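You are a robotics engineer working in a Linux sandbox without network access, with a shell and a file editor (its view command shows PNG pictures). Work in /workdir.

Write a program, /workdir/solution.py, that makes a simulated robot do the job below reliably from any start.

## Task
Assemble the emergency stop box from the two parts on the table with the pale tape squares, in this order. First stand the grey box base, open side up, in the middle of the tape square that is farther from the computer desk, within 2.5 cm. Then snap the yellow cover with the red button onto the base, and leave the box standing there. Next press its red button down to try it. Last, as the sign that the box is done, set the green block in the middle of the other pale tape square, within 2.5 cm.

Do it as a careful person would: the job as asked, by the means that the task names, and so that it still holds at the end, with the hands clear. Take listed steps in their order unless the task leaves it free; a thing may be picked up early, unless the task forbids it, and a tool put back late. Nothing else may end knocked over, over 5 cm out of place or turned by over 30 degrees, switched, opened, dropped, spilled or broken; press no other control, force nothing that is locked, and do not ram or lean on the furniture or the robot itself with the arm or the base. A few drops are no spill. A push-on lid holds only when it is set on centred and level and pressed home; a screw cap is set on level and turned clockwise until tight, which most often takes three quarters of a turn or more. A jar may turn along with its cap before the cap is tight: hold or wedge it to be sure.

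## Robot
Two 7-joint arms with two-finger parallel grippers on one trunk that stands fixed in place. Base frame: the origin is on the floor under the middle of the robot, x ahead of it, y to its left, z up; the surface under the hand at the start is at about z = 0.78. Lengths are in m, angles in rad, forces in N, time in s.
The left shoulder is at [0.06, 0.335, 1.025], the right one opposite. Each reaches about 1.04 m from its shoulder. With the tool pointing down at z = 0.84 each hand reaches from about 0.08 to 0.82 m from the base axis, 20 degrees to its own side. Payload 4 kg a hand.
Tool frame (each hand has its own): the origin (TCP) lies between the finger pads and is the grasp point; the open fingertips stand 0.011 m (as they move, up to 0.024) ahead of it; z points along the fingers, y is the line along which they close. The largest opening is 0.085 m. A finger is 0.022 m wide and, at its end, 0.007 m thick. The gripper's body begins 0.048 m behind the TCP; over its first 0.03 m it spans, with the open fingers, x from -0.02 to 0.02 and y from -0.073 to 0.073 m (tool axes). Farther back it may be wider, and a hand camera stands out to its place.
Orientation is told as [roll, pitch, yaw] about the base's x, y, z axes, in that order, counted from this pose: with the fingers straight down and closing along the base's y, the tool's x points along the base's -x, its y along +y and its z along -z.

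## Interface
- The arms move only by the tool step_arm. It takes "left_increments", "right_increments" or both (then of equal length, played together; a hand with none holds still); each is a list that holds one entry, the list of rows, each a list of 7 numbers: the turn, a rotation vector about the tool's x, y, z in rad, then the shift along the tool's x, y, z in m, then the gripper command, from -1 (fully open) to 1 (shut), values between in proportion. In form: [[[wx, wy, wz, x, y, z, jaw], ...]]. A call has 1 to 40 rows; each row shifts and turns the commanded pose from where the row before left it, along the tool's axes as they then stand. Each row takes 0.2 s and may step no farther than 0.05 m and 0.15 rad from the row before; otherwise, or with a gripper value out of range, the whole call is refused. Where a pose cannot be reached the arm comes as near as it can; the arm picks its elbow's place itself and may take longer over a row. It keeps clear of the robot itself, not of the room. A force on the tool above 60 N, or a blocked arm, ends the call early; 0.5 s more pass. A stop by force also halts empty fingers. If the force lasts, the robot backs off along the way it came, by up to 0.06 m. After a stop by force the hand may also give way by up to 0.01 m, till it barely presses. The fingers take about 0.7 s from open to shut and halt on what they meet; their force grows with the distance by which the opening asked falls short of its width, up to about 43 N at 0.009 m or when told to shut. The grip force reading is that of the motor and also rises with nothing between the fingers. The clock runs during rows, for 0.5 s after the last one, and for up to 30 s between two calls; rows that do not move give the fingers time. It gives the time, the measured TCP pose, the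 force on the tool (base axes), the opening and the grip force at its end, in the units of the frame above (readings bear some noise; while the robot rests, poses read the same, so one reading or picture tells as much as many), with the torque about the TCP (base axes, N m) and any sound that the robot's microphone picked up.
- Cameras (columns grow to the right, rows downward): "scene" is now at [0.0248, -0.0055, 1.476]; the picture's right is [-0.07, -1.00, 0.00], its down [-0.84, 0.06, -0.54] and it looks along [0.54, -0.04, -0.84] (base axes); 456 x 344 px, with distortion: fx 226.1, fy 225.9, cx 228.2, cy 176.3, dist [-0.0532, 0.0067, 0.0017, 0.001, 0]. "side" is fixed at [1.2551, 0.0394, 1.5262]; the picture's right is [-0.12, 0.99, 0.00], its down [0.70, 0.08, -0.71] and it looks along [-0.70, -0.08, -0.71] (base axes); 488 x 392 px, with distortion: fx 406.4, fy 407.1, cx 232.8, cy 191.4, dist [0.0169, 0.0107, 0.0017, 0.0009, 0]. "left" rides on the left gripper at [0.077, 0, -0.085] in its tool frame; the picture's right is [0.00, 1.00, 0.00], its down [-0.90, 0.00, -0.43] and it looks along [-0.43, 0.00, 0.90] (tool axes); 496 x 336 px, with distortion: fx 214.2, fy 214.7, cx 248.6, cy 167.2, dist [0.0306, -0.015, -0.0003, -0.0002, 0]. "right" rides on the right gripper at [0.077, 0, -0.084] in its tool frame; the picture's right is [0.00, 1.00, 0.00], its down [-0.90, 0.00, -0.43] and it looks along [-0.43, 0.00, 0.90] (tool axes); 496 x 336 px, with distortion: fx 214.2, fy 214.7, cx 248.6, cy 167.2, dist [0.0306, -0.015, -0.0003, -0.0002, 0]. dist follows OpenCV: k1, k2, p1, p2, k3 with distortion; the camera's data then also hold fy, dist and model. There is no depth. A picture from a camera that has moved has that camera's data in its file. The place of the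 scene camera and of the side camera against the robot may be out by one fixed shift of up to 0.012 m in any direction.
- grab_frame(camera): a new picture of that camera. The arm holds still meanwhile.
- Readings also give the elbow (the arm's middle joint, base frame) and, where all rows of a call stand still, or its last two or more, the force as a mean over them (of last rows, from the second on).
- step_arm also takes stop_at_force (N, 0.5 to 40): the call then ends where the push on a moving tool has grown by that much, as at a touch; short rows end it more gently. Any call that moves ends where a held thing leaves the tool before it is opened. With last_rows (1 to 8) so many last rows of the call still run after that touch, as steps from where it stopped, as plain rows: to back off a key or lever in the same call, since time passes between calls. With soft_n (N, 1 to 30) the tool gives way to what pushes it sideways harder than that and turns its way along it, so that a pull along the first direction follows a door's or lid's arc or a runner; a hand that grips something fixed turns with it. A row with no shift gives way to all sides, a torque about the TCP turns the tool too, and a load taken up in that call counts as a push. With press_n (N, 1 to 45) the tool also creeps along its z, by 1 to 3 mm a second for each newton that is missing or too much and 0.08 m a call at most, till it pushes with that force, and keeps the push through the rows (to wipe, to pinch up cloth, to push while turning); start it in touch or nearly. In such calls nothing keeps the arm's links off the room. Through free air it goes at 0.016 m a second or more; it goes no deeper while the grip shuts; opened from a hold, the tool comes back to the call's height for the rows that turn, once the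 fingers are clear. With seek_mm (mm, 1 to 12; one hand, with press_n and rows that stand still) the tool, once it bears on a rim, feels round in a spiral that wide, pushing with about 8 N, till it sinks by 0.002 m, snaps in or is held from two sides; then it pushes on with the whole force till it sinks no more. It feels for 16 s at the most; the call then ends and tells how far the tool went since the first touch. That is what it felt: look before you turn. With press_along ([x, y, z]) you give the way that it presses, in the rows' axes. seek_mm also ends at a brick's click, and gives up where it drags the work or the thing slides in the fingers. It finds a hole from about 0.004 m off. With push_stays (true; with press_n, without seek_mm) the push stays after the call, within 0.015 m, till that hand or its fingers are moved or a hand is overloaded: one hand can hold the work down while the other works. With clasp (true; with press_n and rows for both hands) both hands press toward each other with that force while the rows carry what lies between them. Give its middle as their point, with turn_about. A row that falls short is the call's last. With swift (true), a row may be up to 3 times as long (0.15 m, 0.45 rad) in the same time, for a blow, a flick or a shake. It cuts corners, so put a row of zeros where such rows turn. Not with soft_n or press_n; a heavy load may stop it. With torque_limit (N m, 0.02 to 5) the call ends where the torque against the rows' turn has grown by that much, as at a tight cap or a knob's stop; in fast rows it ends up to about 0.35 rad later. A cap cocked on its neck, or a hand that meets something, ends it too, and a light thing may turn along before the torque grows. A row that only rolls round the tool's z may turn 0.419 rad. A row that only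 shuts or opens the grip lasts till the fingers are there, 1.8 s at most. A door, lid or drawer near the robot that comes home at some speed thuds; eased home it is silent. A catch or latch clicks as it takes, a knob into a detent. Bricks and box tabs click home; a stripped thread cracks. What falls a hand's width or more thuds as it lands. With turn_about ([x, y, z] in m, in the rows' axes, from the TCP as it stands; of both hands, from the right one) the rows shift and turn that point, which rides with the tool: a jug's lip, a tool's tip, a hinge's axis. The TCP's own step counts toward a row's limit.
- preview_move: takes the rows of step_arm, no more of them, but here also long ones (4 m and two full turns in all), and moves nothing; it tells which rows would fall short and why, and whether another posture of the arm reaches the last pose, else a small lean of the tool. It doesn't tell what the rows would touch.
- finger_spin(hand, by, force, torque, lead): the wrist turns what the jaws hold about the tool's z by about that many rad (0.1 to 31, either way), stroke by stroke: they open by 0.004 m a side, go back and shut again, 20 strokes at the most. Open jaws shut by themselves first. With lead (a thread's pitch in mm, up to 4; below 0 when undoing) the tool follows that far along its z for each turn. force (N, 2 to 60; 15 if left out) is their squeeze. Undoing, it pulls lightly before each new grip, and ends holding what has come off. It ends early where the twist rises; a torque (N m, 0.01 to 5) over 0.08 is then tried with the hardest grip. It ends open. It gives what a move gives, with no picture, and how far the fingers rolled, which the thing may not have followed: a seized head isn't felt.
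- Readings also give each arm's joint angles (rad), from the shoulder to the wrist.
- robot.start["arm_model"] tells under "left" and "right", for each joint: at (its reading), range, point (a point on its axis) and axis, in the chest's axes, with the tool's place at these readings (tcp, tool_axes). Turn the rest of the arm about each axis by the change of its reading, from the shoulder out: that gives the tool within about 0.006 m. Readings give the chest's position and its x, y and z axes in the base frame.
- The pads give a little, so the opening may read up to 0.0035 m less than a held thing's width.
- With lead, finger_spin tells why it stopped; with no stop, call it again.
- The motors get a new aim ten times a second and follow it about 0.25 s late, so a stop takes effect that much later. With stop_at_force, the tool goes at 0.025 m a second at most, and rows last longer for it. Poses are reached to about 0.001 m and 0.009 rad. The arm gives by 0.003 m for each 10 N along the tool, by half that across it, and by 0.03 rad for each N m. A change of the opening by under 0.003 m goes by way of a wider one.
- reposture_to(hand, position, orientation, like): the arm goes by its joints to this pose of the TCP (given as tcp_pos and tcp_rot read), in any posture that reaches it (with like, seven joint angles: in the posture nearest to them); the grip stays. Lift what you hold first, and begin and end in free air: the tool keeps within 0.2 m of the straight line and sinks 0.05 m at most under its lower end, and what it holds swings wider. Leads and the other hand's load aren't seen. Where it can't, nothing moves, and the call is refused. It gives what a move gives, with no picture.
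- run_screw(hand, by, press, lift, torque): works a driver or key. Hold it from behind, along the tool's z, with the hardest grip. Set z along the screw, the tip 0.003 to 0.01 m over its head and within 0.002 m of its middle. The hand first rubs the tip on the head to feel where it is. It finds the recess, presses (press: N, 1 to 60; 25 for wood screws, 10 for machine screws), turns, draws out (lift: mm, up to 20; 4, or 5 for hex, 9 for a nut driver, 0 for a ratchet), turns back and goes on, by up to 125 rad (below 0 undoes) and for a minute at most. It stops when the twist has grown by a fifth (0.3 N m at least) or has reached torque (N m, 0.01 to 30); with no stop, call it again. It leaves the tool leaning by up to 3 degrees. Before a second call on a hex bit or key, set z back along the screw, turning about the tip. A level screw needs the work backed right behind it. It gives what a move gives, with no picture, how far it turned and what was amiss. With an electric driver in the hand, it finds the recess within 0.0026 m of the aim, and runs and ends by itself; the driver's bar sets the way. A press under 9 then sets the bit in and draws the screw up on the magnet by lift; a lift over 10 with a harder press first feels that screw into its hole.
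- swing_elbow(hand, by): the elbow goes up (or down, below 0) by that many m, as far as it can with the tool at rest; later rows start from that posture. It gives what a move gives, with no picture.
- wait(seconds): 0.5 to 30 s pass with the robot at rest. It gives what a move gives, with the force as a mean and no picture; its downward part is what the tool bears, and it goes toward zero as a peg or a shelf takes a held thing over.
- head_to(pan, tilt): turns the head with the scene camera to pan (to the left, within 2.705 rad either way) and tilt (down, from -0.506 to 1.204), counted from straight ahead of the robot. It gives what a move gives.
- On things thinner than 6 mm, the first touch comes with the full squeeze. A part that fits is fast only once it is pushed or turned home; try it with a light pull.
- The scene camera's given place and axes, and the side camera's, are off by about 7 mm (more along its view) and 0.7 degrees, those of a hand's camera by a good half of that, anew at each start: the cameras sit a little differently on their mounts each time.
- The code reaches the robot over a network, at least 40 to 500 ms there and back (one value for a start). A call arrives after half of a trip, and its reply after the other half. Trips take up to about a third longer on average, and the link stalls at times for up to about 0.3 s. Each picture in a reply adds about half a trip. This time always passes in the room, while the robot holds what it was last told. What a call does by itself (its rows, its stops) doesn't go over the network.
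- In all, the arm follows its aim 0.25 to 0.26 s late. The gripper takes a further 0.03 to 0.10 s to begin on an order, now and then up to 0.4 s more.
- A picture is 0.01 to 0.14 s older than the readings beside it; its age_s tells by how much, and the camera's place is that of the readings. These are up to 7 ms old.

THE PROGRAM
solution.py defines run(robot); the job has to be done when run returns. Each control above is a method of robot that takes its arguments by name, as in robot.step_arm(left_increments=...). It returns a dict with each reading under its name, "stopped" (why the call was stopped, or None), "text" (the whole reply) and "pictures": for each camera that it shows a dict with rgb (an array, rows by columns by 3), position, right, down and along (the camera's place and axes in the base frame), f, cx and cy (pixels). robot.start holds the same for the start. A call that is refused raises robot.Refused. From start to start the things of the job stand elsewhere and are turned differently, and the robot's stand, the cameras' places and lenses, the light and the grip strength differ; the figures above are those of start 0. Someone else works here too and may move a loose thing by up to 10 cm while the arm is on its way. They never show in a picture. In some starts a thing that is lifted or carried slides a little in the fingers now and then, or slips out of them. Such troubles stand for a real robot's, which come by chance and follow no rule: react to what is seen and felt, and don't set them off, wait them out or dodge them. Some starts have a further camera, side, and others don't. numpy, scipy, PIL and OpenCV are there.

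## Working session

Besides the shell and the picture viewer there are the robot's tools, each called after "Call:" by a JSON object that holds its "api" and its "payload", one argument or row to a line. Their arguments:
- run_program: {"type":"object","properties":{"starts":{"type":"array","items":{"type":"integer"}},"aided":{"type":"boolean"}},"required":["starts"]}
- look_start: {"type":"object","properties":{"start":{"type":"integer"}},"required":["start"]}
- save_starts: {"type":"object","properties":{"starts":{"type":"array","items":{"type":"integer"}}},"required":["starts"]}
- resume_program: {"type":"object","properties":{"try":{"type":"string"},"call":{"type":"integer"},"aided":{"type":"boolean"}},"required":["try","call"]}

Start 0 reads:
time_s: 0.0
left_tcp_pos: [0.4365, 0.144, 1.0641]
left_tcp_rot: [0.0, 0.0, 0.0]
left_wrist_force: [-0.8, 0.6, 0.4]
left_torque: [0.01, -0.01, -0.02]
left_width: 0.0854
left_grasp_force: 0.0
left_joint angles: [-0.059, 0.351, -0.735, 1.468, 0.236, 1.414, 2.459]
left_elbow: [0.2006, 0.3456, 1.4232]
right_tcp_pos: [0.4135, -0.2009, 1.1148]
right_tcp_rot: [0.0, 0.0, 0.0]
right_wrist_force: [0.8, -0.5, 0.5]
right_torque: [0.02, -0.01, 0.01]
right_width: 0.0853
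right_grasp_force: 0.0
right_joint angles: [-0.534, 0.37, -1.276, 1.449, 0.354, 1.58, 2.423]
right_elbow: [0.1824, -0.4144, 1.4167]
chest position: [-0.0001, -0.0001, 1.0247]
chest axes: [[1.0, 0.0, 0.0], [0.0, 1.0, 0.0], [0.0, 0.0, 1.0]]
head pan, tilt: [-0.068, 0.995]
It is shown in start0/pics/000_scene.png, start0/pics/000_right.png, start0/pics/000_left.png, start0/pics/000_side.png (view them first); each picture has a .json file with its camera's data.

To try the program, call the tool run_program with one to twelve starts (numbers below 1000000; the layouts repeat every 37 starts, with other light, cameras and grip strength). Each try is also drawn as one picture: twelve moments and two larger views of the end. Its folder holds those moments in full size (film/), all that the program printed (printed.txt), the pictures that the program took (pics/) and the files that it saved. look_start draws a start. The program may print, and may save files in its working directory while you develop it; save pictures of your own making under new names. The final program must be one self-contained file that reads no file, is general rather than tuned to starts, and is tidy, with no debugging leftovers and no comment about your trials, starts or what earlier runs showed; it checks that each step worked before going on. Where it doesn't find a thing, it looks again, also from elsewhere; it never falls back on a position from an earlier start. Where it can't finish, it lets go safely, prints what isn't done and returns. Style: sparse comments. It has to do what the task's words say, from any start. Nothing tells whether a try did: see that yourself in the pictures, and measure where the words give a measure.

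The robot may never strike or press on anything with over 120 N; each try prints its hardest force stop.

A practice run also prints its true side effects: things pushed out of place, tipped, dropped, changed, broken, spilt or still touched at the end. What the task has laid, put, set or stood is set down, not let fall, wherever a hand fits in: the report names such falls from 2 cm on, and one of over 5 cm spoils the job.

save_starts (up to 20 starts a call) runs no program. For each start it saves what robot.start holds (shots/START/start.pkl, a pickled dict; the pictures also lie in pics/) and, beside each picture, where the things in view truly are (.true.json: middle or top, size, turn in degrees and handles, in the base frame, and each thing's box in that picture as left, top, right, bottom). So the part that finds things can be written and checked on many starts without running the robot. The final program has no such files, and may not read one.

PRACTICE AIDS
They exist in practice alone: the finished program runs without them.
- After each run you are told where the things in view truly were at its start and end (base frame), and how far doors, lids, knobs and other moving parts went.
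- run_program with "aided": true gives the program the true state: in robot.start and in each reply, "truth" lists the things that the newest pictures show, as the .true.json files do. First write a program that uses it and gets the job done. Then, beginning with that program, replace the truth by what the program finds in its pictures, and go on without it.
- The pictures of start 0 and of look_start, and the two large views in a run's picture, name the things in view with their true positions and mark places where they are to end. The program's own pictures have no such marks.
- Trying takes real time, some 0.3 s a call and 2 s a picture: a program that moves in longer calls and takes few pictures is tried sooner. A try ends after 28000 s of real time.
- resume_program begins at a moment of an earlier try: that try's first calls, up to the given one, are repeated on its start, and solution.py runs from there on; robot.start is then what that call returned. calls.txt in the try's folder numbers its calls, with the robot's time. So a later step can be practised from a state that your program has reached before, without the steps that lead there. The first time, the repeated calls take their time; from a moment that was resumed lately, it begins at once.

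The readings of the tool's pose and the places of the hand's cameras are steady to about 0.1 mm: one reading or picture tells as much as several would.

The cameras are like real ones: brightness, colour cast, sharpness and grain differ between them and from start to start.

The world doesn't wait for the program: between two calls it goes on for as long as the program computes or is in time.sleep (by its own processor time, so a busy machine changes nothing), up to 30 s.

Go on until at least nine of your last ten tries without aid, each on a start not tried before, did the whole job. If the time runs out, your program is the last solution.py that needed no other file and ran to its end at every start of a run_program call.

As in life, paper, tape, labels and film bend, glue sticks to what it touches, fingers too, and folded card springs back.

```bash
cd /workdir; ls -laR . | head -60; cat start0/pics/*.json; nproc; python3 -V; pip list 2>/dev/null
```

```text
.:
total 16
drwxr-xr-x  4 agent agent 4096 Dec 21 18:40 .
drwxr-xr-x 22 root  root  4096 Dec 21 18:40 ..
drwxr-xr-x  2 agent agent 4096 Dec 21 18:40 pics
drwxr-xr-x  3 agent agent 4096 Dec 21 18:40 start0

./pics:
total 8
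drwxr-xr-x 2 agent agent 4096 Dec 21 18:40 .
drwxr-xr-x 4 agent agent 4096 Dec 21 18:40 ..

./start0:
total 12
drwxr-xr-x 3 agent agent 4096 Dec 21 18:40 .
drwxr-xr-x 4 agent agent 4096 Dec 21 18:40 ..
drwxr-xr-x 2 agent agent 4096 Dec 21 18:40 pics

./start0/pics:
total 904
drwxr-xr-x 2 agent agent   4096 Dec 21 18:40 .
drwxr-xr-x 3 agent agent   4096 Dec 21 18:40 ..
-rw-r--r-- 1 agent agent    270 Jan  1  1970 000_left.json
-rw-r--r-- 1 agent agent 199376 Jan  1  1970 000_left.png
-rw-r--r-- 1 agent agent    275 Jan  1  1970 000_right.json
-rw-r--r-- 1 agent agent 207615 Jan  1  1970 000_right.png
-rw-r--r-- 1 agent agent    276 Jan  1  1970 000_scene.json
-rw-r--r-- 1 agent agent 229997 Jan  1  1970 000_scene.png
-rw-r--r-- 1 agent agent    275 Jan  1  1970 000_side.json
-rw-r--r-- 1 agent agent 254990 Jan  1  1970 000_side.png
{"position": [0.36, 0.1434, 1.1488], "right": [-0.0009, 1.0, 0.0002], "down": [0.9024, 0.0007, 0.431], "along": [0.431, 0.0005, -0.9024], "f": 214.2, "cx": 248.6, "cy": 167.2, "fy": 214.7, "dist": [0.0306, -0.015, -0.0003, -0.0002, 0], "model": "radial", "age_s": 0.046}{"position": [0.3371, -0.2005, 1.1996], "right": [-0.0004, 1.0, 0.0003], "down": [0.9022, 0.0002, 0.4314], "along": [0.4314, 0.0004, -0.9022], "f": 214.2, "cx": 248.6, "cy": 167.2, "fy": 214.7, "dist": [0.0306, -0.015, -0.0003, -0.0002, 0], "model": "radial", "age_s": 0.035}{"position": [0.0248, -0.0055, 1.476], "right": [-0.0677, -0.9977, 0.0], "down": [-0.8369, 0.0568, -0.5444], "along": [0.5431, -0.0368, -0.8389], "f": 226.1, "cx": 228.2, "cy": 176.3, "fy": 225.9, "dist": [-0.0532, 0.0067, 0.0017, 0.001, 0], "model": "radial", "age_s": 0.026}{"position": [1.2551, 0.0394, 1.5262], "right": [-0.1194, 0.9928, 0.0], "down": [0.7018, 0.0844, -0.7073], "along": [-0.7023, -0.0844, -0.7069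], "f": 406.4, "cx": 232.8, "cy": 191.4, "fy": 407.1, "dist": [0.0169, 0.0107, 0.0017, 0.0009, 0], "model": "radial", "age_s": 0.092}2
Python 3.13.15
```

View /workdir/start0/pics/000_scene.png

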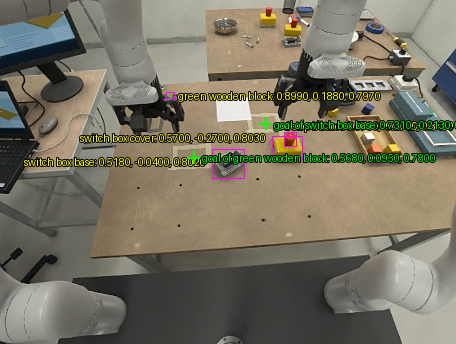

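View /workdir/start0/pics/000_right.png

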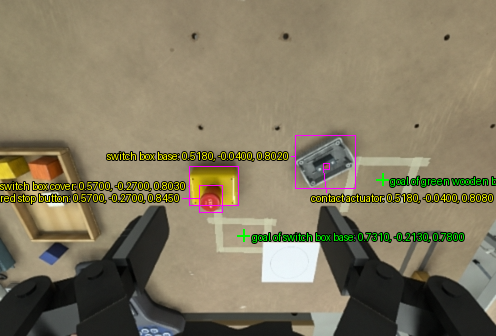

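View /workdir/start0/pics/000_left.png

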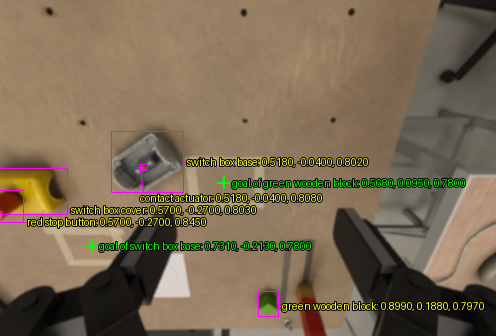

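View /workdir/start0/pics/000_side.png

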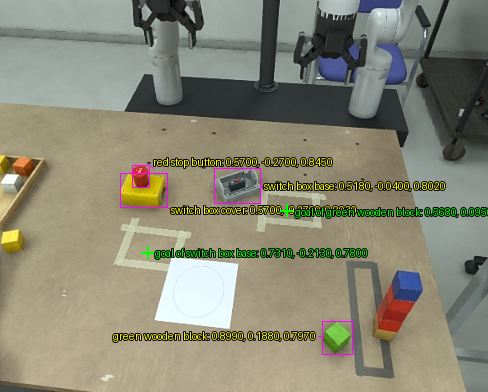

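Call:
{"api": "save_starts", "payload": {
  "starts": [0,1,2,3,4,5,6,7,8,9,10,11,12,13,14,15,16,17,18,19]
}}

```text
shots/0: start.pkl, pics/000_scene.true.json, pics/000_right.true.json, pics/000_left.true.json, pics/000_side.true.json
shots/1: start.pkl, pics/000_scene.true.json, pics/000_right.true.json, pics/000_left.true.json, pics/000_side.true.json
shots/2: start.pkl, pics/000_scene.true.json, pics/000_right.true.json, pics/000_left.true.json, pics/000_side.true.json
shots/3: start.pkl, pics/000_scene.true.json, pics/000_right.true.json, pics/000_left.true.json, pics/000_side.true.json
shots/4: start.pkl, pics/000_scene.true.json, pics/000_right.true.json, pics/000_left.true.json, pics/000_side.true.json
shots/5: start.pkl, pics/000_scene.true.json, pics/000_right.true.json, pics/000_left.true.json, pics/000_side.true.json
shots/6: start.pkl, pics/000_scene.true.json, pics/000_right.true.json, pics/000_left.true.json, pics/000_side.true.json
shots/7: start.pkl, pics/000_scene.true.json, pics/000_right.true.json, pics/000_left.true.json, pics/000_side.true.json
shots/8: start.pkl, pics/000_scene.true.json, pics/000_right.true.json, pics/000_left.true.json, pics/000_side.true.json
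shots/9: start.pkl, pics/000_scene.true.json, pics/000_right.true.json, pics/000_left.true.json, pics/000_side.true.json
shots/10: start.pkl, pics/000_scene.true.json, pics/000_right.true.json, pics/000_left.true.json, pics/000_side.true.json
shots/11: start.pkl, pics/000_scene.true.json, pics/000_right.true.json, pics/000_left.true.json, pics/000_side.true.json
shots/12: start.pkl, pics/000_scene.true.json, pics/000_right.true.json, pics/000_left.true.json, pics/000_side.true.json
shots/13: start.pkl, pics/000_scene.true.json, pics/000_right.true.json, pics/000_left.true.json, pics/000_side.true.json
shots/14: start.pkl, pics/000_scene.true.json, pics/000_right.true.json, pics/000_left.true.json, pics/000_side.true.json
shots/15: start.pkl, pics/000_scene.true.json, pics/000_right.true.json, pics/000_left.true.json, pics/000_side.true.json
shots/16: start.pkl, pics/000_scene.true.json, pics/000_right.true.json, pics/000_left.true.json, pics/000_side.true.json
shots/17: start.pkl, pics/000_scene.true.json, pics/000_right.true.json, pics/000_left.true.json, pics/000_side.true.json
shots/18: start.pkl, pics/000_scene.true.json, pics/000_right.true.json, pics/000_left.true.json, pics/000_side.true.json
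shots/19: start.pkl, pics/000_scene.true.json, pics/000_right.true.json, pics/000_left.true.json, pics/000_side.true.json
```

```bash
cd /workdir; ls shots shots/0 shots/0/pics; cat shots/0/pics/*.true.json; python3 -c "
import pickle,pprint
d=pickle.load(open('shots/0/start.pkl','rb'))
for k,v in d.items():
    if k=='pictures':
        for c,p in v.items(): print(c,{a:(b if a!='rgb' else b.shape) for a,b in p.items()})
    else: print(k,repr(v))
import cv2,scipy,numpy;print(cv2.__version__,scipy.__version__,numpy.__version__)
"
```

```text
shots:
0
1
10
11
12
13
14
15
16
17
18
19
2
3
4
5
6
7
8
9

shots/0:
pics
start.pkl

shots/0/pics:
000_left.json
000_left.png
000_left.true.json
000_right.json
000_right.png
000_right.true.json
000_scene.json
000_scene.png
000_scene.true.json
000_side.json
000_side.png
000_side.true.json
{"time_s": 0.0, "things": [{"name": "switch box base", "centre": [0.518, -0.04, 0.802], "size": [0.076, 0.098, 0.044], "yaw": -148.0, "tilt": 0, "foot_top_z": [0.78, 0.824], "box": [111, 131, 183, 192]}, {"name": "near tape square", "top": [0.731, -0.213, 0.78], "size": [0.084, 0.112], "yaw": 0.0}, {"name": "red stop button", "centre": [0.57, -0.27, 0.845], "handles": [[0.57, -0.27, 0.858]], "moves": "slides", "axis": [0.0, 0.0, -1.0], "now": 0.0, "shut_open": [0.0, 0.004], "box": [-11, 190, 23, 222]}, {"name": "green wooden block", "centre": [0.899, 0.188, 0.797], "size": [0.035, 0.035, 0.035], "yaw": -136.0, "tilt": 0, "foot_top_z": [0.78, 0.815], "box": [258, 291, 278, 316]}, {"name": "far tape square", "top": [0.568, 0.095, 0.78], "size": [0.08, 0.124], "yaw": 0.0}, {"name": "contact actuator", "centre": [0.518, -0.04, 0.808], "moves": "slides", "axis": [0.0, 0.0, -1.0], "now": -0.0, "shut_open": [0.0, 0.004], "box": [140, 164, 147, 170]}, {"name":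 "switch box cover", "centre": [0.57, -0.27, 0.803], "size": [0.076, 0.098, 0.046], "yaw": 0.0, "tilt": 0, "foot_top_z": [0.78, 0.825], "box": [-11, 168, 67, 214]}]}{"time_s": 0.0, "things": [{"name": "switch box base", "centre": [0.518, -0.04, 0.802], "size": [0.076, 0.098, 0.044], "yaw": -148.0, "tilt": 0, "foot_top_z": [0.78, 0.824], "box": [295, 135, 355, 188]}, {"name": "near tape square", "top": [0.731, -0.213, 0.78], "size": [0.084, 0.112], "yaw": 0.0}, {"name": "red stop button", "centre": [0.57, -0.27, 0.845], "handles": [[0.57, -0.27, 0.858]], "moves": "slides", "axis": [0.0, 0.0, -1.0], "now": 0.0, "shut_open": [0.0, 0.004], "box": [199, 185, 222, 212]}, {"name": "green wooden block", "centre": [0.899, 0.188, 0.797], "size": [0.035, 0.035, 0.035], "yaw": -136.0, "tilt": 0, "foot_top_z": [0.78, 0.815]}, {"name": "far tape square", "top": [0.568, 0.095, 0.78], "size": [0.08, 0.124], "yaw": 0.0}, {"name": "contact actuator", "centre": [0.518, -0.04, 0.808], "moves": "slides", "axis": [0.0, 0.0, -1.0], "now": -0.0, "shut_open": [0.0, 0.004], "box": [323, 163, 329, 169]}, {"name": "switch box cover", "centre": [0.57, -0.27, 0.803], "size": [0.076, 0.098, 0.046], "yaw": 0.0, "tilt": 0, "foot_top_z": [0.78, 0.825], "box": [189, 166, 238, 205]}]}{"time_s": 0.0, "things": [{"name": "switch box base", "centre": [0.518, -0.04, 0.802], "size": [0.076, 0.098, 0.044], "yaw": -148.0, "tilt": 0, "foot_top_z": [0.78, 0.824], "box": [212, 149, 244, 178]}, {"name": "near tape square", "top": [0.731, -0.213, 0.78], "size": [0.084, 0.112], "yaw": 0.0}, {"name": "red stop button", "centre": [0.57, -0.27, 0.845], "handles": [[0.57, -0.27, 0.858]], "moves": "slides", "axis": [0.0, 0.0, -1.0], "now": 0.0, "shut_open": [0.0, 0.004], "box": [284, 132, 296, 146]}, {"name": "green wooden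 block", "centre": [0.899, 0.188, 0.797], "size": [0.035, 0.035, 0.035], "yaw": -136.0, "tilt": 0, "foot_top_z": [0.78, 0.815], "box": [166, 92, 174, 98]}, {"name": "far tape square", "top": [0.568, 0.095, 0.78], "size": [0.08, 0.124], "yaw": 0.0}, {"name": "contact actuator", "centre": [0.518, -0.04, 0.808], "moves": "slides", "axis": [0.0, 0.0, -1.0], "now": -0.0, "shut_open": [0.0, 0.004]}, {"name": "switch box cover", "centre": [0.57, -0.27, 0.803], "size": [0.076, 0.098, 0.046], "yaw": 0.0, "tilt": 0, "foot_top_z": [0.78, 0.825], "box": [272, 136, 302, 159]}]}{"time_s": 0.0, "things": [{"name": "switch box base", "centre": [0.518, -0.04, 0.802], "size": [0.076, 0.098, 0.044], "yaw": -148.0, "tilt": 0, "foot_top_z": [0.78, 0.824], "box": [214, 168, 260, 203]}, {"name": "near tape square", "top": [0.731, -0.213, 0.78], "size": [0.084, 0.112], "yaw": 0.0}, {"name": "red stop button", "centre": [0.57, -0.27, 0.845], "handles": [[0.57, -0.27, 0.858]], "moves": "slides", "axis": [0.0, 0.0, -1.0], "now": 0.0, "shut_open": [0.0, 0.004], "box": [132, 165, 149, 187]}, {"name": "green wooden block", "centre": [0.899, 0.188, 0.797], "size": [0.035, 0.035, 0.035], "yaw": -136.0, "tilt": 0, "foot_top_z": [0.78, 0.815], "box": [322, 321, 352, 354]}, {"name": "far tape square", "top": [0.568, 0.095, 0.78], "size": [0.08, 0.124], "yaw": 0.0}, {"name": "contact actuator", "centre": [0.518, -0.04, 0.808], "moves": "slides", "axis": [0.0, 0.0, -1.0], "now": -0.0, "shut_open": [0.0, 0.004]}, {"name": "switch box cover", "centre": [0.57, -0.27, 0.803], "size": [0.076, 0.098, 0.046], "yaw": 0.0, "tilt": 0, "foot_top_z": [0.78, 0.825], "box": [120, 173, 167, 207]}]}stopped None
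text 'time_s: 0.0\nleft_tcp_pos: [0.4365, 0.144, 1.0641]\nleft_tcp_rot: [0.0, 0.0, 0.0]\nleft_wrist_force: [-0.8, 0.6, 0.4]\nleft_torque: [0.01, -0.01, -0.02]\nleft_width: 0.0854\nleft_grasp_force: 0.0\nleft_joint angles: [-0.059, 0.351, -0.735, 1.468, 0.236, 1.414, 2.459]\nleft_elbow: [0.2006, 0.3456, 1.4232]\nright_tcp_pos: [0.4135, -0.2009, 1.1148]\nright_tcp_rot: [0.0, 0.0, 0.0]\nright_wrist_force: [0.8, -0.5, 0.5]\nright_torque: [0.02, -0.01, 0.01]\nright_width: 0.0853\nright_grasp_force: 0.0\nright_joint angles: [-0.534, 0.37, -1.276, 1.449, 0.354, 1.58, 2.423]\nright_elbow: [0.1824, -0.4144, 1.4167]\nchest position: [-0.0001, -0.0001, 1.0247]\nchest axes: [[1.0, 0.0, 0.0], [0.0, 1.0, 0.0], [0.0, 0.0, 1.0]]\nhead pan, tilt: [-0.068, 0.995]'
time_s 0.0
left_tcp_pos [0.4365, 0.144, 1.0641]
left_tcp_rot [0.0, 0.0, 0.0]
left_wrist_force [-0.8, 0.6, 0.4]
left_torque [0.01, -0.01, -0.02]
left_width 0.0854
left_grasp_force 0.0
left_joint angles [-0.059, 0.351, -0.735, 1.468, 0.236, 1.414, 2.459]
left_elbow [0.2006, 0.3456, 1.4232]
right_tcp_pos [0.4135, -0.2009, 1.1148]
right_tcp_rot [0.0, 0.0, 0.0]
right_wrist_force [0.8, -0.5, 0.5]
right_torque [0.02, -0.01, 0.01]
right_width 0.0853
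right_grasp_force 0.0
right_joint angles [-0.534, 0.37, -1.276, 1.449, 0.354, 1.58, 2.423]
right_elbow [0.1824, -0.4144, 1.4167]
chest position [-0.0001, -0.0001, 1.0247]
chest axes [[1.0, 0.0, 0.0], [0.0, 1.0, 0.0], [0.0, 0.0, 1.0]]
head pan, tilt [-0.068, 0.995]
scene {'position': array([ 0.0248, -0.0055,  1.476 ]), 'right': array([-0.0677, -0.9977,  0.    ]), 'down': array([-0.8369,  0.0568, -0.5444]), 'along': array([ 0.5431, -0.0368, -0.8389]), 'f': 226.1, 'cx': 228.2, 'cy': 176.3, 'fy': 225.9, 'dist': array([-0.0532,  0.0067,  0.0017,  0.001 ,  0.    ]), 'model': 'radial', 'age_s': 0.026, 'rgb': (344, 456, 3)}
right {'position': array([ 0.3371, -0.2005,  1.1996]), 'right': array([-4.e-04,  1.e+00,  3.e-04]), 'down': array([9.022e-01, 2.000e-04, 4.314e-01]), 'along': array([ 4.314e-01,  4.000e-04, -9.022e-01]), 'f': 214.2, 'cx': 248.6, 'cy': 167.2, 'fy': 214.7, 'dist': array([ 0.0306, -0.015 , -0.0003, -0.0002,  0.    ]), 'model': 'radial', 'age_s': 0.035, 'rgb': (336, 496, 3)}
left {'position': array([0.36  , 0.1434, 1.1488]), 'right': array([-9.e-04,  1.e+00,  2.e-04]), 'down': array([9.024e-01, 7.000e-04, 4.310e-01]), 'along': array([ 4.310e-01,  5.000e-04, -9.024e-01]), 'f': 214.2, 'cx': 248.6, 'cy': 167.2, 'fy': 214.7, 'dist': array([ 0.0306, -0.015 , -0.0003, -0.0002,  0.    ]), 'model': 'radial', 'age_s': 0.046, 'rgb': (336, 496, 3)}
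side {'position': array([1.2551, 0.0394, 1.5262]), 'right': array([-0.1194,  0.9928,  0.    ]), 'down': array([ 0.7018,  0.0844, -0.7073]), 'along': array([-0.7023, -0.0844, -0.7069]), 'f': 406.4, 'cx': 232.8, 'cy': 191.4, 'fy': 407.1, 'dist': array([0.0169, 0.0107, 0.0017, 0.0009, 0.    ]), 'model': 'radial', 'age_s': 0.092, 'rgb': (392, 488, 3)}
arm_model {'left': {'at': [-0.05847, 0.35011, -0.73443, 1.46835, 0.23492, 1.41302, 2.45934], 'range': [[-3.05433, 3.05433], [-2.19911, 2.19911], [-3.05433, 3.05433], [0.03491, 2.53073], [-3.05433, 3.05433], [-2.04204, 2.04204], [-3.05433, 3.05433]], 'point': [[0.06, 0.33, -0.1284], [0.0597, 0.3354, 0.0], [0.1313, 0.3459, 0.1976], [0.1996, 0.3452, 0.3967], [0.3556, 0.2104, 0.3654], [0.4367, 0.1443, 0.3488], [0.4366, 0.1442, 0.1813]], 'axis': [[0.0, 0.0, -1.0], [-0.0585, 0.9983, 0.0], [0.3424, 0.0201, 0.9394], [0.585, 0.7778, -0.2298], [0.7664, -0.6229, -0.1571], [0.6307, 0.776, 0.0], [0.0, 0.0, -1.0]], 'slides': [False, False, False, False, False, False, False], 'tcp': [0.4366, 0.1442, 0.0393], 'tool_axes': [[-1.0, 0.0001, 0.0], [0.0001, 1.0, 0.0], [0.0, 0.0, -1.0]]}, 'right': {'at': [-0.53337, 0.37001, -1.27618, 1.4488, 0.35343, 1.57917, 2.42234], 'range': [[-3.05433, 3.05433], [-2.19911, 2.19911], [-3.05433, 3.05433], [0.03491, 2.53073], [-3.05433, 3.05433], [-2.04204, 2.04204], [-3.05433, 3.05433]], 'point': [[0.06, -0.33, -0.1284], [0.0573, -0.3346, 0.0], [0.1195, -0.3788, 0.1961], [0.1811, -0.413, 0.3945], [0.3339, -0.2712, 0.3986], [0.4135, -0.2012, 0.3996], [0.4135, -0.2011, 0.2321]], 'axis': [[0.0, 0.0, 1.0], [0.5085, 0.8611, 0.0], [-0.3114, 0.1839, -0.9323], [-0.6206, 0.7037, 0.346], [-0.7522, -0.6589, -0.0092], [-0.6589, 0.7522, -0.0001], [-0.0006, -0.0004, 1.0]], 'slides': [False, False, False, False, False, False, False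], 'tcp': [0.4135, -0.201, 0.0901], 'tool_axes': [[-1.0, -0.0001, -0.0006], [-0.0001, 1.0, 0.0004], [0.0006, 0.0004, -1.0]]}}
4.12.0 1.16.1 2.3.5
```

Call:
{"api": "save_starts", "payload": {
  "starts": [20,21,22,23,24,25,26,27,28,29,30,31,32,33,34,35,36]
}}

```text
shots/20: start.pkl, pics/000_scene.true.json, pics/000_right.true.json, pics/000_left.true.json, pics/000_side.true.json
shots/21: start.pkl, pics/000_scene.true.json, pics/000_right.true.json, pics/000_left.true.json, pics/000_side.true.json
shots/22: start.pkl, pics/000_scene.true.json, pics/000_right.true.json, pics/000_left.true.json, pics/000_side.true.json
shots/23: start.pkl, pics/000_scene.true.json, pics/000_right.true.json, pics/000_left.true.json, pics/000_side.true.json
shots/24: start.pkl, pics/000_scene.true.json, pics/000_right.true.json, pics/000_left.true.json, pics/000_side.true.json
shots/25: start.pkl, pics/000_scene.true.json, pics/000_right.true.json, pics/000_left.true.json, pics/000_side.true.json
shots/26: start.pkl, pics/000_scene.true.json, pics/000_right.true.json, pics/000_left.true.json, pics/000_side.true.json
shots/27: start.pkl, pics/000_scene.true.json, pics/000_right.true.json, pics/000_left.true.json, pics/000_side.true.json
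shots/28: start.pkl, pics/000_scene.true.json, pics/000_right.true.json, pics/000_left.true.json, pics/000_side.true.json
shots/29: start.pkl, pics/000_scene.true.json, pics/000_right.true.json, pics/000_left.true.json, pics/000_side.true.json
shots/30: start.pkl, pics/000_scene.true.json, pics/000_right.true.json, pics/000_left.true.json, pics/000_side.true.json
shots/31: start.pkl, pics/000_scene.true.json, pics/000_right.true.json, pics/000_left.true.json, pics/000_side.true.json
shots/32: start.pkl, pics/000_scene.true.json, pics/000_right.true.json, pics/000_left.true.json, pics/000_side.true.json
shots/33: start.pkl, pics/000_scene.true.json, pics/000_right.true.json, pics/000_left.true.json, pics/000_side.true.json
shots/34: start.pkl, pics/000_scene.true.json, pics/000_right.true.json, pics/000_left.true.json, pics/000_side.true.json
shots/35: start.pkl, pics/000_scene.true.json, pics/000_right.true.json, pics/000_left.true.json, pics/000_side.true.json
shots/36: start.pkl, pics/000_scene.true.json, pics/000_right.true.json, pics/000_left.true.json, pics/000_side.true.json
```

```bash
cd /workdir; mkdir -p dev; cat > dev/summ.py <<'E'
import pickle,json,glob,sys,os
for s in sorted(int(x) for x in os.listdir('shots')):
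    d=pickle.load(open(f'shots/{s}/start.pkl','rb'))
    T={}
    for f in glob.glob(f'shots/{s}/pics/*.true.json'):
        for t in json.load(open(f))['things']: T[t['name']]=t
    print(s,list(d['pictures']),d['left_tcp_pos'],d['right_tcp_pos'],d['head pan, tilt'],d['left_tcp_rot'],d['right_tcp_rot'],d['pictures']['scene']['position'])
    for n in sorted(T):
        t=T[n]
        if n in('contact actuator','red stop button'):continue
        print('    ',n,t.get('centre',t.get('top')),t.get('size'),t.get('yaw'),t.get('tilt'))
E
python3 dev/summ.py
```

```text
0 ['scene', 'right', 'left', 'side'] [0.4365, 0.144, 1.0641] [0.4135, -0.2009, 1.1148] [-0.068, 0.995] [0.0, 0.0, 0.0] [0.0, 0.0, 0.0] [ 0.0248 -0.0055  1.476 ]
     far tape square [0.568, 0.095, 0.78] [0.08, 0.124] 0.0 None
     green wooden block [0.899, 0.188, 0.797] [0.035, 0.035, 0.035] -136.0 0
     near tape square [0.731, -0.213, 0.78] [0.084, 0.112] 0.0 None
     switch box base [0.518, -0.04, 0.802] [0.076, 0.098, 0.044] -148.0 0
     switch box cover [0.57, -0.27, 0.803] [0.076, 0.098, 0.046] 0.0 0
1 ['scene', 'right', 'left', 'side'] [0.3612, 0.1049, 1.1436] [0.3877, -0.2477, 1.1123] [-0.183, 0.913] [0.0, 0.0, 0.0] [0.002, -0.002, 0.0] [ 0.0297 -0.0159  1.4829]
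     far tape square [0.568, 0.095, 0.78] [0.08, 0.124] 0.0 None
     green wooden block [0.884, 0.136, 0.797] [0.035, 0.035, 0.035] -9.0 0
     near tape square [0.731, -0.213, 0.78] [0.084, 0.112] 0.0 None
     switch box base [0.626, -0.081, 0.802] [0.076, 0.098, 0.044] 74.0 0
     switch box cover [0.57, -0.27, 0.803] [0.076, 0.098, 0.046] 0.0 0
2 ['scene', 'right', 'left', 'side'] [0.5001, 0.2123, 1.04] [0.4274, -0.1697, 1.0576] [-0.213, 0.799] [0.0, 0.0, 0.0] [0.0, 0.0, 0.0] [ 0.0366 -0.02    1.4933]
     far tape square [0.668, 0.195, 0.78] [0.08, 0.124] 0.0 None
     green wooden block [0.83, 0.214, 0.797] [0.035, 0.035, 0.035] 140.0 0
     near tape square [0.831, -0.113, 0.78] [0.084, 0.112] 0.0 None
     switch box base [0.606, 0.092, 0.802] [0.076, 0.098, 0.044] 40.0 0
     switch box cover [0.67, -0.17, 0.803] [0.076, 0.098, 0.046] 0.0 0
3 ['scene', 'right', 'left', 'side'] [0.4588, 0.2912, 1.0698] [0.4453, -0.1148, 1.0562] [0.023, 0.824] [0.0, 0.0, 0.0] [0.0, 0.0, 0.0] [0.0371 0.002  1.4909]
     far tape square [0.668, 0.195, 0.78] [0.08, 0.124] 0.0 None
     green wooden block [0.958, 0.238, 0.797] [0.035, 0.035, 0.035] -60.0 0
     near tape square [0.831, -0.113, 0.78] [0.084, 0.112] 0.0 None
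     switch box base [0.802, 0.268, 0.802] [0.076, 0.098, 0.044] 13.0 0
     switch box cover [0.67, -0.17, 0.803] [0.076, 0.098, 0.046] 0.0 0
4 ['scene', 'right', 'left', 'side'] [0.4517, 0.3023, 1.0698] [0.3616, -0.1036, 1.1441] [0.171, 0.899] [0.0, 0.0, 0.0] [0.0, 0.0, 0.0] [0.0309 0.015  1.4842]
     far tape square [0.618, 0.245, 0.78] [0.08, 0.124] 0.0 None
     green wooden block [0.753, 0.193, 0.797] [0.035, 0.035, 0.035] 21.0 0
     near tape square [0.781, -0.063, 0.78] [0.084, 0.112] 0.0 None
     switch box base [0.558, 0.293, 0.802] [0.076, 0.098, 0.044] -97.0 0
     switch box cover [0.62, -0.12, 0.803] [0.076, 0.098, 0.046] 0.0 0
5 ['scene', 'right', 'left', 'side'] [0.3995, 0.2278, 1.1407] [0.4384, -0.1391, 1.0957] [-0.108, 0.773] [0.0, 0.0, 0.0] [0.0, 0.0, 0.0] [ 0.0398 -0.0104  1.4959]
     far tape square [0.668, 0.195, 0.78] [0.08, 0.124] 0.0 None
     green wooden block [0.875, 0.271, 0.797] [0.035, 0.035, 0.035] -26.0 0
     near tape square [0.831, -0.113, 0.78] [0.084, 0.112] 0.0 None
     switch box base [0.695, 0.053, 0.802] [0.076, 0.098, 0.044] -162.0 0
     switch box cover [0.67, -0.17, 0.803] [0.076, 0.098, 0.046] 0.0 0
6 ['scene', 'right', 'left', 'side'] [0.4325, 0.1563, 1.1284] [0.4174, -0.193, 1.1317] [0.318, 1.011] [0.0, 0.0, 0.0] [0.0, 0.0, 0.0] [0.0197 0.0248 1.4747]
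     far tape square [0.668, 0.195, 0.78] [0.08, 0.124] 0.0 None
     green wooden block [0.768, 0.015, 0.797] [0.035, 0.035, 0.035] -128.0 0
     near tape square [0.831, -0.113, 0.78] [0.084, 0.112] 0.0 None
     switch box base [0.722, 0.126, 0.802] [0.076, 0.098, 0.044] -141.0 0
     switch box cover [0.67, -0.17, 0.803] [0.076, 0.098, 0.046] 0.0 0
7 ['scene', 'right', 'left', 'side'] [0.412, 0.2045, 1.0842] [0.5084, -0.1914, 1.045] [0.225, 0.897] [0.0, -0.002, 0.0] [0.0, 0.0, 0.0] [0.0301 0.0196 1.4843]
     block tray [0.655, -0.49, 0.793] [0.23, 0.15, 0.026] 0.0 0
     far tape square [0.618, 0.245, 0.78] [0.08, 0.124] 0.0 None
     green wooden block [0.876, 0.338, 0.797] [0.035, 0.035, 0.035] 26.0 0
     near tape square [0.781, -0.063, 0.78] [0.084, 0.112] 0.0 None
     orange wooden block [0.577, -0.456, 0.802] [0.035, 0.035, 0.035] -7.0 0
     switch box base [0.617, 0.162, 0.802] [0.076, 0.098, 0.044] -122.0 0
     switch box cover [0.62, -0.12, 0.803] [0.076, 0.098, 0.046] 0.0 0
     white wooden block [0.641, -0.454, 0.802] [0.035, 0.035, 0.035] 5.0 0
     yellow wooden block [0.81, -0.365, 0.797] [0.035, 0.035, 0.035] 22.0 0
8 ['scene', 'right', 'left', 'side'] [0.4271, 0.1708, 1.145] [0.4924, -0.2307, 1.0676] [-0.262, 0.956] [0.0, 0.0, 0.0] [0.0, -0.002, 0.0] [ 0.0251 -0.0217  1.4792]
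     far tape square [0.618, 0.145, 0.78] [0.08, 0.124] 0.0 None
     green wooden block [0.851, 0.221, 0.797] [0.035, 0.035, 0.035] -17.0 0
     near tape square [0.781, -0.163, 0.78] [0.084, 0.112] 0.0 None
     orange wooden block [0.577, -0.556, 0.802] [0.035, 0.035, 0.035] -7.0 0
     switch box base [0.73, 0.063, 0.802] [0.076, 0.098, 0.044] 163.0 0
     switch box cover [0.62, -0.22, 0.803] [0.076, 0.098, 0.046] 0.0 0
     white wooden block [0.641, -0.554, 0.802] [0.035, 0.035, 0.035] 5.0 0
9 ['scene', 'right', 'left', 'side'] [0.438, 0.14, 1.0949] [0.4308, -0.1612, 1.056] [0.072, 0.876] [0.0, 0.0, 0.0] [0.0, 0.0, 0.0] [0.0335 0.0064 1.4861]
     far tape square [0.618, 0.245, 0.78] [0.08, 0.124] 0.0 None
     green wooden block [0.725, 0.189, 0.797] [0.035, 0.035, 0.035] 164.0 0
     near tape square [0.781, -0.063, 0.78] [0.084, 0.112] 0.0 None
     orange wooden block [0.577, -0.456, 0.802] [0.035, 0.035, 0.035] -7.0 0
     switch box base [0.875, -0.115, 0.802] [0.076, 0.098, 0.044] -47.0 0
     switch box cover [0.62, -0.12, 0.803] [0.076, 0.098, 0.046] 0.0 0
     white wooden block [0.641, -0.454, 0.802] [0.035, 0.035, 0.035] 5.0 0
10 ['scene', 'right', 'left', 'side'] [0.463, 0.284, 1.0558] [0.4388, -0.1374, 1.082] [0.244, 0.96] [0.0, 0.0, 0.0] [0.0, 0.0, 0.0] [0.0252 0.0203 1.4789]
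     far tape square [0.668, 0.245, 0.78] [0.08, 0.124] 0.0 None
     green wooden block [0.706, 0.335, 0.797] [0.035, 0.035, 0.035] -75.0 0
     near tape square [0.831, -0.063, 0.78] [0.084, 0.112] 0.0 None
     switch box base [0.727, 0.186, 0.802] [0.076, 0.098, 0.044] 107.0 0
     switch box cover [0.67, -0.12, 0.803] [0.076, 0.098, 0.046] 0.0 0
11 ['scene', 'right', 'left', 'side'] [0.2806, 0.5996, 1.1302] [0.4398, -0.1342, 1.1321] [0.182, 0.623] [0.002, 0.002, 0.0] [0.0, 0.0, 0.0] [0.0463 0.0187 1.5108]
     far tape square [0.668, 0.245, 0.78] [0.08, 0.124] 0.0 None
     green wooden block [0.592, 0.173, 0.797] [0.035, 0.035, 0.035] 17.0 0
     near tape square [0.831, -0.063, 0.78] [0.084, 0.112] 0.0 None
     switch box base [0.819, 0.254, 0.802] [0.076, 0.098, 0.044] -81.0 0
     switch box cover [0.67, -0.12, 0.803] [0.076, 0.098, 0.046] 0.0 0
12 ['scene', 'right', 'left', 'side'] [0.432, 0.1577, 1.073] [0.4912, -0.2324, 1.0604] [0.023, 0.642] [0.0, 0.0, 0.0] [0.0, 0.0, 0.0] [0.0472 0.0024 1.5089]
     far tape square [0.668, 0.195, 0.78] [0.08, 0.124] 0.0 None
     green wooden block [0.853, 0.19, 0.797] [0.035, 0.035, 0.035] -82.0 0
     near tape square [0.831, -0.113, 0.78] [0.084, 0.112] 0.0 None
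     orange wooden block [0.627, -0.506, 0.802] [0.035, 0.035, 0.035] -7.0 0
     switch box base [0.597, 0.052, 0.802] [0.076, 0.098, 0.044] 14.0 0
     switch box cover [0.67, -0.17, 0.803] [0.076, 0.098, 0.046] 0.0 0
     white wooden block [0.691, -0.504, 0.802] [0.035, 0.035, 0.035] 5.0 0
     yellow wooden block [0.625, -0.576, 0.802] [0.035, 0.035, 0.035] 4.0 0
13 ['scene', 'right', 'left', 'side'] [0.4875, 0.2401, 1.0698] [0.4401, -0.1333, 1.1128] [0.096, 0.92] [-0.003, -0.002, 0.0] [0.0, 0.0, 0.0] [0.0303 0.0083 1.4824]
     far tape square [0.618, 0.195, 0.78] [0.08, 0.124] 0.0 None
     green wooden block [0.944, 0.209, 0.797] [0.035, 0.035, 0.035] 43.0 0
     near tape square [0.781, -0.113, 0.78] [0.084, 0.112] 0.0 None
     switch box base [0.552, 0.058, 0.802] [0.076, 0.098, 0.044] 132.0 0
     switch box cover [0.62, -0.17, 0.803] [0.076, 0.098, 0.046] 0.0 0
14 ['scene', 'right', 'left', 'side'] [0.4767, 0.261, 1.062] [0.4212, -0.1847, 1.1146] [0.106, 0.817] [0.0, 0.0, 0.0] [0.0, 0.0, 0.0] [0.0371 0.0099 1.4916]
     far tape square [0.718, 0.195, 0.78] [0.08, 0.124] 0.0 None
     green wooden block [0.903, 0.185, 0.797] [0.035, 0.035, 0.035] -53.0 0
     near tape square [0.881, -0.113, 0.78] [0.084, 0.112] 0.0 None
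     switch box base [0.628, 0.039, 0.802] [0.076, 0.098, 0.044] 160.0 0
     switch box cover [0.72, -0.17, 0.803] [0.076, 0.098, 0.046] 0.0 0
15 ['scene', 'right', 'left', 'side'] [0.3858, 0.25, 1.1218] [0.422, -0.1829, 1.0722] [-0.129, 0.99] [0.0, 0.0, 0.0] [0.0, 0.0, 0.0] [ 0.0247 -0.0106  1.4765]
     far tape square [0.668, 0.245, 0.78] [0.08, 0.124] 0.0 None
     green wooden block [0.805, 0.285, 0.797] [0.035, 0.035, 0.035] 161.0 0
     near tape square [0.831, -0.063, 0.78] [0.084, 0.112] 0.0 None
     orange wooden block [0.627, -0.456, 0.802] [0.035, 0.035, 0.035] -7.0 0
     switch box base [0.672, 0.092, 0.802] [0.076, 0.098, 0.044] 157.0 0
     switch box cover [0.67, -0.12, 0.803] [0.076, 0.098, 0.046] 0.0 0
16 ['scene', 'right', 'left', 'side'] [0.4409, 0.13, 1.1342] [0.4625, -0.2852, 1.0645] [-0.185, 0.784] [0.0, 0.0, 0.0] [0.0, 0.0, 0.0] [ 0.0381 -0.0176  1.4947]
     far tape square [0.668, 0.145, 0.78] [0.08, 0.124] 0.0 None
     green wooden block [0.841, 0.178, 0.797] [0.035, 0.035, 0.035] 85.0 0
     near tape square [0.831, -0.163, 0.78] [0.084, 0.112] 0.0 None
     orange wooden block [0.627, -0.556, 0.802] [0.035, 0.035, 0.035] -7.0 0
     switch box base [0.712, -0.076, 0.802] [0.076, 0.098, 0.044] -4.0 0
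     switch box cover [0.67, -0.22, 0.803] [0.076, 0.098, 0.046] 0.0 0
     white wooden block [0.691, -0.554, 0.802] [0.035, 0.035, 0.035] 5.0 0
17 ['scene', 'right', 'left', 'side'] [0.5038, 0.2037, 1.0394] [0.5033, -0.2044, 1.0408] [0.209, 0.7] [0.0, 0.0, 0.0] [0.0, 0.0, 0.0] [0.0422 0.0209 1.503 ]
     blue wooden block [0.917, 0.238, 0.937] [0.035, 0.035, 0.035] -1.0 0
     far tape square [0.618, 0.145, 0.78] [0.08, 0.124] 0.0 None
     green wooden block [0.758, 0.006, 0.797] [0.035, 0.035, 0.035] -43.0 0
     near tape square [0.781, -0.163, 0.78] [0.084, 0.112] 0.0 None
     orange wooden block [0.577, -0.556, 0.802] [0.035, 0.035, 0.035] -7.0 0
     red wooden block [0.916, 0.238, 0.867] [0.035, 0.035, 0.035] -8.0 0
     switch box base [0.849, 0.1, 0.802] [0.076, 0.098, 0.044] -71.0 0
     switch box cover [0.62, -0.22, 0.803] [0.076, 0.098, 0.046] 0.0 0
     white wooden block [0.641, -0.554, 0.802] [0.035, 0.035, 0.035] 5.0 0
18 ['scene', 'right', 'left', 'side'] [0.4083, 0.2113, 1.0895] [0.5136, -0.1782, 1.0429] [-0.112, 0.941] [0.0, -0.001, 0.0] [0.0, 0.0, 0.0] [ 0.0287 -0.0094  1.4806]
     far tape square [0.668, 0.145, 0.78] [0.08, 0.124] 0.0 None
     green wooden block [0.592, 0.199, 0.797] [0.035, 0.035, 0.035] 64.0 0
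     near tape square [0.831, -0.163, 0.78] [0.084, 0.112] 0.0 None
     switch box base [0.8, 0.181, 0.802] [0.076, 0.098, 0.044] 106.0 0
     switch box cover [0.67, -0.22, 0.803] [0.076, 0.098, 0.046] 0.0 0
19 ['scene', 'right', 'left', 'side'] [0.455, 0.297, 1.0661] [0.4433, -0.1222, 1.0874] [0.342, 0.841] [0.0, 0.0, 0.0] [0.0, 0.0, 0.0] [0.0307 0.031  1.4893]
     far tape square [0.668, 0.245, 0.78] [0.08, 0.124] 0.0 None
     green wooden block [0.759, 0.169, 0.797] [0.035, 0.035, 0.035] -33.0 0
     near tape square [0.831, -0.063, 0.78] [0.084, 0.112] 0.0 None
     switch box base [0.575, 0.143, 0.802] [0.076, 0.098, 0.044] 159.0 0
     switch box cover [0.67, -0.12, 0.803] [0.076, 0.098, 0.046] 0.0 0
20 ['scene', 'right', 'left', 'side'] [0.4394, 0.1354, 1.0867] [0.42, -0.1874, 1.0796] [-0.091, 0.852] [0.0, 0.0, 0.0] [0.0, 0.0, 0.0] [ 0.035  -0.0084  1.4884]
     far tape square [0.668, 0.145, 0.78] [0.08, 0.124] 0.0 None
     green wooden block [0.848, 0.067, 0.797] [0.035, 0.035, 0.035] 105.0 0
     near tape square [0.831, -0.163, 0.78] [0.084, 0.112] 0.0 None
     switch box base [0.692, 0.119, 0.802] [0.076, 0.098, 0.044] 40.0 0
     switch box cover [0.67, -0.22, 0.803] [0.076, 0.098, 0.046] 0.0 0
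21 ['scene', 'right', 'left', 'side'] [0.4066, 0.2148, 1.1262] [0.3608, -0.1072, 1.146] [0.175, 0.747] [0.0, 0.0, 0.0] [0.0, 0.0, 0.0] [0.0403 0.017  1.4983]
     far tape square [0.668, 0.245, 0.78] [0.08, 0.124] 0.0 None
     green wooden block [0.906, 0.236, 0.797] [0.035, 0.035, 0.035] -110.0 0
     near tape square [0.831, -0.063, 0.78] [0.084, 0.112] 0.0 None
     switch box base [0.623, 0.156, 0.802] [0.076, 0.098, 0.044] 150.0 0
22 ['scene', 'right', 'left', 'side'] [0.4981, 0.2169, 1.0411] [0.416, -0.1963, 1.1235] [0.192, 0.922] [0.0, 0.0, 0.0] [0.002, -0.002, 0.0] [0.0289 0.0165 1.4821]
     far tape square [0.618, 0.195, 0.78] [0.08, 0.124] 0.0 None
     green wooden block [0.651, 0.272, 0.797] [0.035, 0.035, 0.035] 48.0 0
     near tape square [0.781, -0.113, 0.78] [0.084, 0.112] 0.0 None
     switch box base [0.531, 0.077, 0.802] [0.076, 0.098, 0.044] -165.0 0
     switch box cover [0.62, -0.17, 0.803] [0.076, 0.098, 0.046] 0.0 0
23 ['scene', 'right', 'left', 'side'] [0.4255, 0.1745, 1.062] [0.4943, -0.2261, 1.0621] [-0.044, 0.766] [0.0, 0.0, 0.0] [0.0, 0.0, 0.0] [ 0.0406 -0.0042  1.4964]
     far tape square [0.668, 0.145, 0.78] [0.08, 0.124] 0.0 None
     green wooden block [0.975, 0.154, 0.797] [0.035, 0.035, 0.035] 147.0 0
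     near tape square [0.831, -0.163, 0.78] [0.084, 0.112] 0.0 None
     orange wooden block [0.627, -0.556, 0.802] [0.035, 0.035, 0.035] -7.0 0
     switch box base [0.642, 0.097, 0.802] [0.076, 0.098, 0.044] -10.0 0
     switch box cover [0.67, -0.22, 0.803] [0.076, 0.098, 0.046] 0.0 0
24 ['scene', 'right', 'left', 'side'] [0.4354, 0.1479, 1.108] [0.4175, -0.1927, 1.1312] [-0.232, 0.965] [0.0, 0.0, 0.0] [0.0, 0.0, 0.0] [ 0.0251 -0.0192  1.4785]
     far tape square [0.668, 0.145, 0.78] [0.08, 0.124] 0.0 None
     green wooden block [0.802, 0.204, 0.797] [0.035, 0.035, 0.035] -39.0 0
     near tape square [0.831, -0.163, 0.78] [0.084, 0.112] 0.0 None
     switch box base [0.609, 0.036, 0.802] [0.076, 0.098, 0.044] -128.0 0
     switch box cover [0.67, -0.22, 0.803] [0.076, 0.098, 0.046] 0.0 0
25 ['scene', 'right', 'left', 'side'] [0.4376, 0.3224, 1.052] [0.4519, -0.085, 1.0504] [0.054, 0.874] [0.0, -0.002, 0.0] [0.0, 0.0, 0.0] [0.0336 0.0049 1.4863]
     far tape square [0.618, 0.245, 0.78] [0.08, 0.124] 0.0 None
     green wooden block [0.794, 0.256, 0.797] [0.035, 0.035, 0.035] -74.0 0
     near tape square [0.781, -0.063, 0.78] [0.084, 0.112] 0.0 None
     switch box base [0.601, 0.312, 0.802] [0.076, 0.098, 0.044] -133.0 0
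     switch box cover [0.62, -0.12, 0.803] [0.076, 0.098, 0.046] 0.0 0
26 ['scene', 'right', 'left', 'side'] [0.4789, 0.2568, 1.0756] [0.4458, -0.1128, 1.1239] [0.239, 0.965] [0.0, 0.0, 0.0] [0.0, 0.0, 0.0] [0.0249 0.0197 1.4785]
     far tape square [0.668, 0.245, 0.78] [0.08, 0.124] 0.0 None
     green wooden block [0.762, 0.299, 0.797] [0.035, 0.035, 0.035] -41.0 0
     near tape square [0.831, -0.063, 0.78] [0.084, 0.112] 0.0 None
     switch box base [0.577, 0.324, 0.802] [0.076, 0.098, 0.044] -110.0 0
     switch box cover [0.67, -0.12, 0.803] [0.076, 0.098, 0.046] 0.0 0
27 ['scene', 'right', 'left', 'side'] [0.4288, 0.1657, 1.0994] [0.4095, -0.2095, 1.1099] [0.119, 0.801] [0.0, 0.0, 0.0] [0.002, -0.002, 0.0] [0.038  0.0113 1.4932]
     far tape square [0.618, 0.145, 0.78] [0.08, 0.124] 0.0 None
     green wooden block [0.804, 0.084, 0.797] [0.035, 0.035, 0.035] 50.0 0
     near tape square [0.781, -0.163, 0.78] [0.084, 0.112] 0.0 None
     switch box base [0.543, -0.056, 0.802] [0.076, 0.098, 0.044] 76.0 0
     switch box cover [0.62, -0.22, 0.803] [0.076, 0.098, 0.046] 0.0 0
28 ['scene', 'right', 'left', 'side'] [0.4338, 0.1521, 1.0924] [0.4208, -0.186, 1.1166] [-0.195, 0.958] [0.0, 0.0, 0.0] [0.002, -0.002, 0.0] [ 0.0261 -0.0163  1.479 ]
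     far tape square [0.668, 0.195, 0.78] [0.08, 0.124] 0.0 None
     green wooden block [0.753, 0.149, 0.797] [0.035, 0.035, 0.035] -92.0 0
     near tape square [0.831, -0.113, 0.78] [0.084, 0.112] 0.0 None
     switch box base [0.627, 0.034, 0.802] [0.076, 0.098, 0.044] -126.0 0
     switch box cover [0.67, -0.17, 0.803] [0.076, 0.098, 0.046] 0.0 0
29 ['scene', 'right', 'left', 'side'] [0.4875, 0.2401, 1.0646] [0.3597, -0.11, 1.1416] [-0.007, 0.909] [0.0, 0.0, 0.0] [0.0, 0.0, 0.0] [ 3.1400e-02 -7.0000e-04  1.4832e+00]
     far tape square [0.668, 0.195, 0.78] [0.08, 0.124] 0.0 None
     green wooden block [0.763, 0.263, 0.797] [0.035, 0.035, 0.035] 161.0 0
     near tape square [0.831, -0.113, 0.78] [0.084, 0.112] 0.0 None
     switch box base [0.89, 0.232, 0.802] [0.076, 0.098, 0.044] -130.0 0
30 ['scene', 'right', 'left', 'side'] [0.4187, 0.1897, 1.0808] [0.4305, -0.1617, 1.058] [-0.182, 0.904] [0.0, 0.0, 0.0] [0.0, 0.0, 0.0] [ 0.0303 -0.0158  1.4836]
     far tape square [0.668, 0.145, 0.78] [0.08, 0.124] 0.0 None
     green wooden block [0.861, 0.087, 0.797] [0.035, 0.035, 0.035] -66.0 0
     near tape square [0.831, -0.163, 0.78] [0.084, 0.112] 0.0 None
     switch box base [0.708, 0.068, 0.802] [0.076, 0.098, 0.044] 53.0 0
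     switch box cover [0.67, -0.22, 0.803] [0.076, 0.098, 0.046] 0.0 0
31 ['scene', 'right', 'left', 'side'] [0.4402, 0.1327, 1.094] [0.4162, -0.1956, 1.1006] [-0.236, 0.691] [0.0, 0.0, 0.0] [0.0, 0.0, 0.0] [ 0.0421 -0.0237  1.5039]
     far tape square [0.718, 0.145, 0.78] [0.08, 0.124] 0.0 None
     green wooden block [0.947, 0.091, 0.797] [0.035, 0.035, 0.035] 142.0 0
     near tape square [0.881, -0.163, 0.78] [0.084, 0.112] 0.0 None
     switch box base [0.734, 0.024, 0.802] [0.076, 0.098, 0.044] 38.0 0
     switch box cover [0.72, -0.22, 0.803] [0.076, 0.098, 0.046] 0.0 0
32 ['scene', 'right', 'left', 'side'] [0.3994, 0.2278, 1.1309] [0.4136, -0.2011, 1.1369] [-0.155, 0.887] [0.0, 0.0, 0.0] [0.002, -0.002, 0.0] [ 0.0319 -0.0138  1.4852]
     far tape square [0.668, 0.195, 0.78] [0.08, 0.124] 0.0 None
     green wooden block [0.706, 0.14, 0.797] [0.035, 0.035, 0.035] -160.0 0
     near tape square [0.831, -0.113, 0.78] [0.084, 0.112] 0.0 None
     switch box base [0.581, 0.218, 0.802] [0.076, 0.098, 0.044] -95.0 0
     switch box cover [0.67, -0.17, 0.803] [0.076, 0.098, 0.046] 0.0 0
33 ['scene', 'right', 'left', 'side'] [0.419, 0.1894, 1.071] [0.4344, -0.1499, 1.1333] [-0.222, 0.82] [0.0, 0.0, 0.0] [0.002, 0.0, 0.002] [ 0.0351 -0.0206  1.4912]
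     far tape square [0.668, 0.195, 0.78] [0.08, 0.124] 0.0 None
     green wooden block [0.973, 0.226, 0.797] [0.035, 0.035, 0.035] -22.0 0
     near tape square [0.831, -0.113, 0.78] [0.084, 0.112] 0.0 None
     switch box base [0.771, 0.184, 0.802] [0.076, 0.098, 0.044] 44.0 0
     switch box cover [0.67, -0.17, 0.803] [0.076, 0.098, 0.046] 0.0 0
34 ['scene', 'right', 'left', 'side'] [0.4762, 0.2617, 1.082] [0.4301, -0.1628, 1.1137] [0.159, 0.717] [0.0, 0.0, 0.0] [0.0, 0.0, 0.0] [0.0421 0.0157 1.5011]
     far tape square [0.618, 0.145, 0.78] [0.08, 0.124] 0.0 None
     green wooden block [0.73, 0.097, 0.797] [0.035, 0.035, 0.035] -122.0 0
     near tape square [0.781, -0.163, 0.78] [0.084, 0.112] 0.0 None
     switch box base [0.631, 0.217, 0.802] [0.076, 0.098, 0.044] 136.0 0
     switch box cover [0.62, -0.22, 0.803] [0.076, 0.098, 0.046] 0.0 0
35 ['scene', 'right', 'left', 'side'] [0.4279, 0.1689, 1.1034] [0.4164, -0.1954, 1.1337] [0.222, 0.956] [0.0, 0.0, 0.0] [0.0, 0.0, 0.0] [0.0258 0.0185 1.4792]
     far tape square [0.718, 0.195, 0.78] [0.08, 0.124] 0.0 None
     green wooden block [0.865, 0.16, 0.797] [0.035, 0.035, 0.035] 133.0 0
     near tape square [0.881, -0.113, 0.78] [0.084, 0.112] 0.0 None
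     switch box base [0.774, 0.148, 0.802] [0.076, 0.098, 0.044] -163.0 0
     switch box cover [0.72, -0.17, 0.803] [0.076, 0.098, 0.046] 0.0 0
36 ['scene', 'right', 'left', 'side'] [0.4236, 0.179, 1.1135] [0.4807, -0.2541, 1.0827] [0.202, 0.927] [0.0, 0.0, 0.0] [0.0, -0.002, 0.0] [0.0284 0.0173 1.4818]
     far tape square [0.668, 0.145, 0.78] [0.08, 0.124] 0.0 None
     green wooden block [0.926, 0.066, 0.797] [0.035, 0.035, 0.035] 15.0 0
     near tape square [0.831, -0.163, 0.78] [0.084, 0.112] 0.0 None
     orange wooden block [0.627, -0.556, 0.802] [0.035, 0.035, 0.035] -7.0 0
     switch box base [0.718, 0.04, 0.802] [0.076, 0.098, 0.044] -128.0 0
     switch box cover [0.67, -0.22, 0.803] [0.076, 0.098, 0.046] 0.0 0
```

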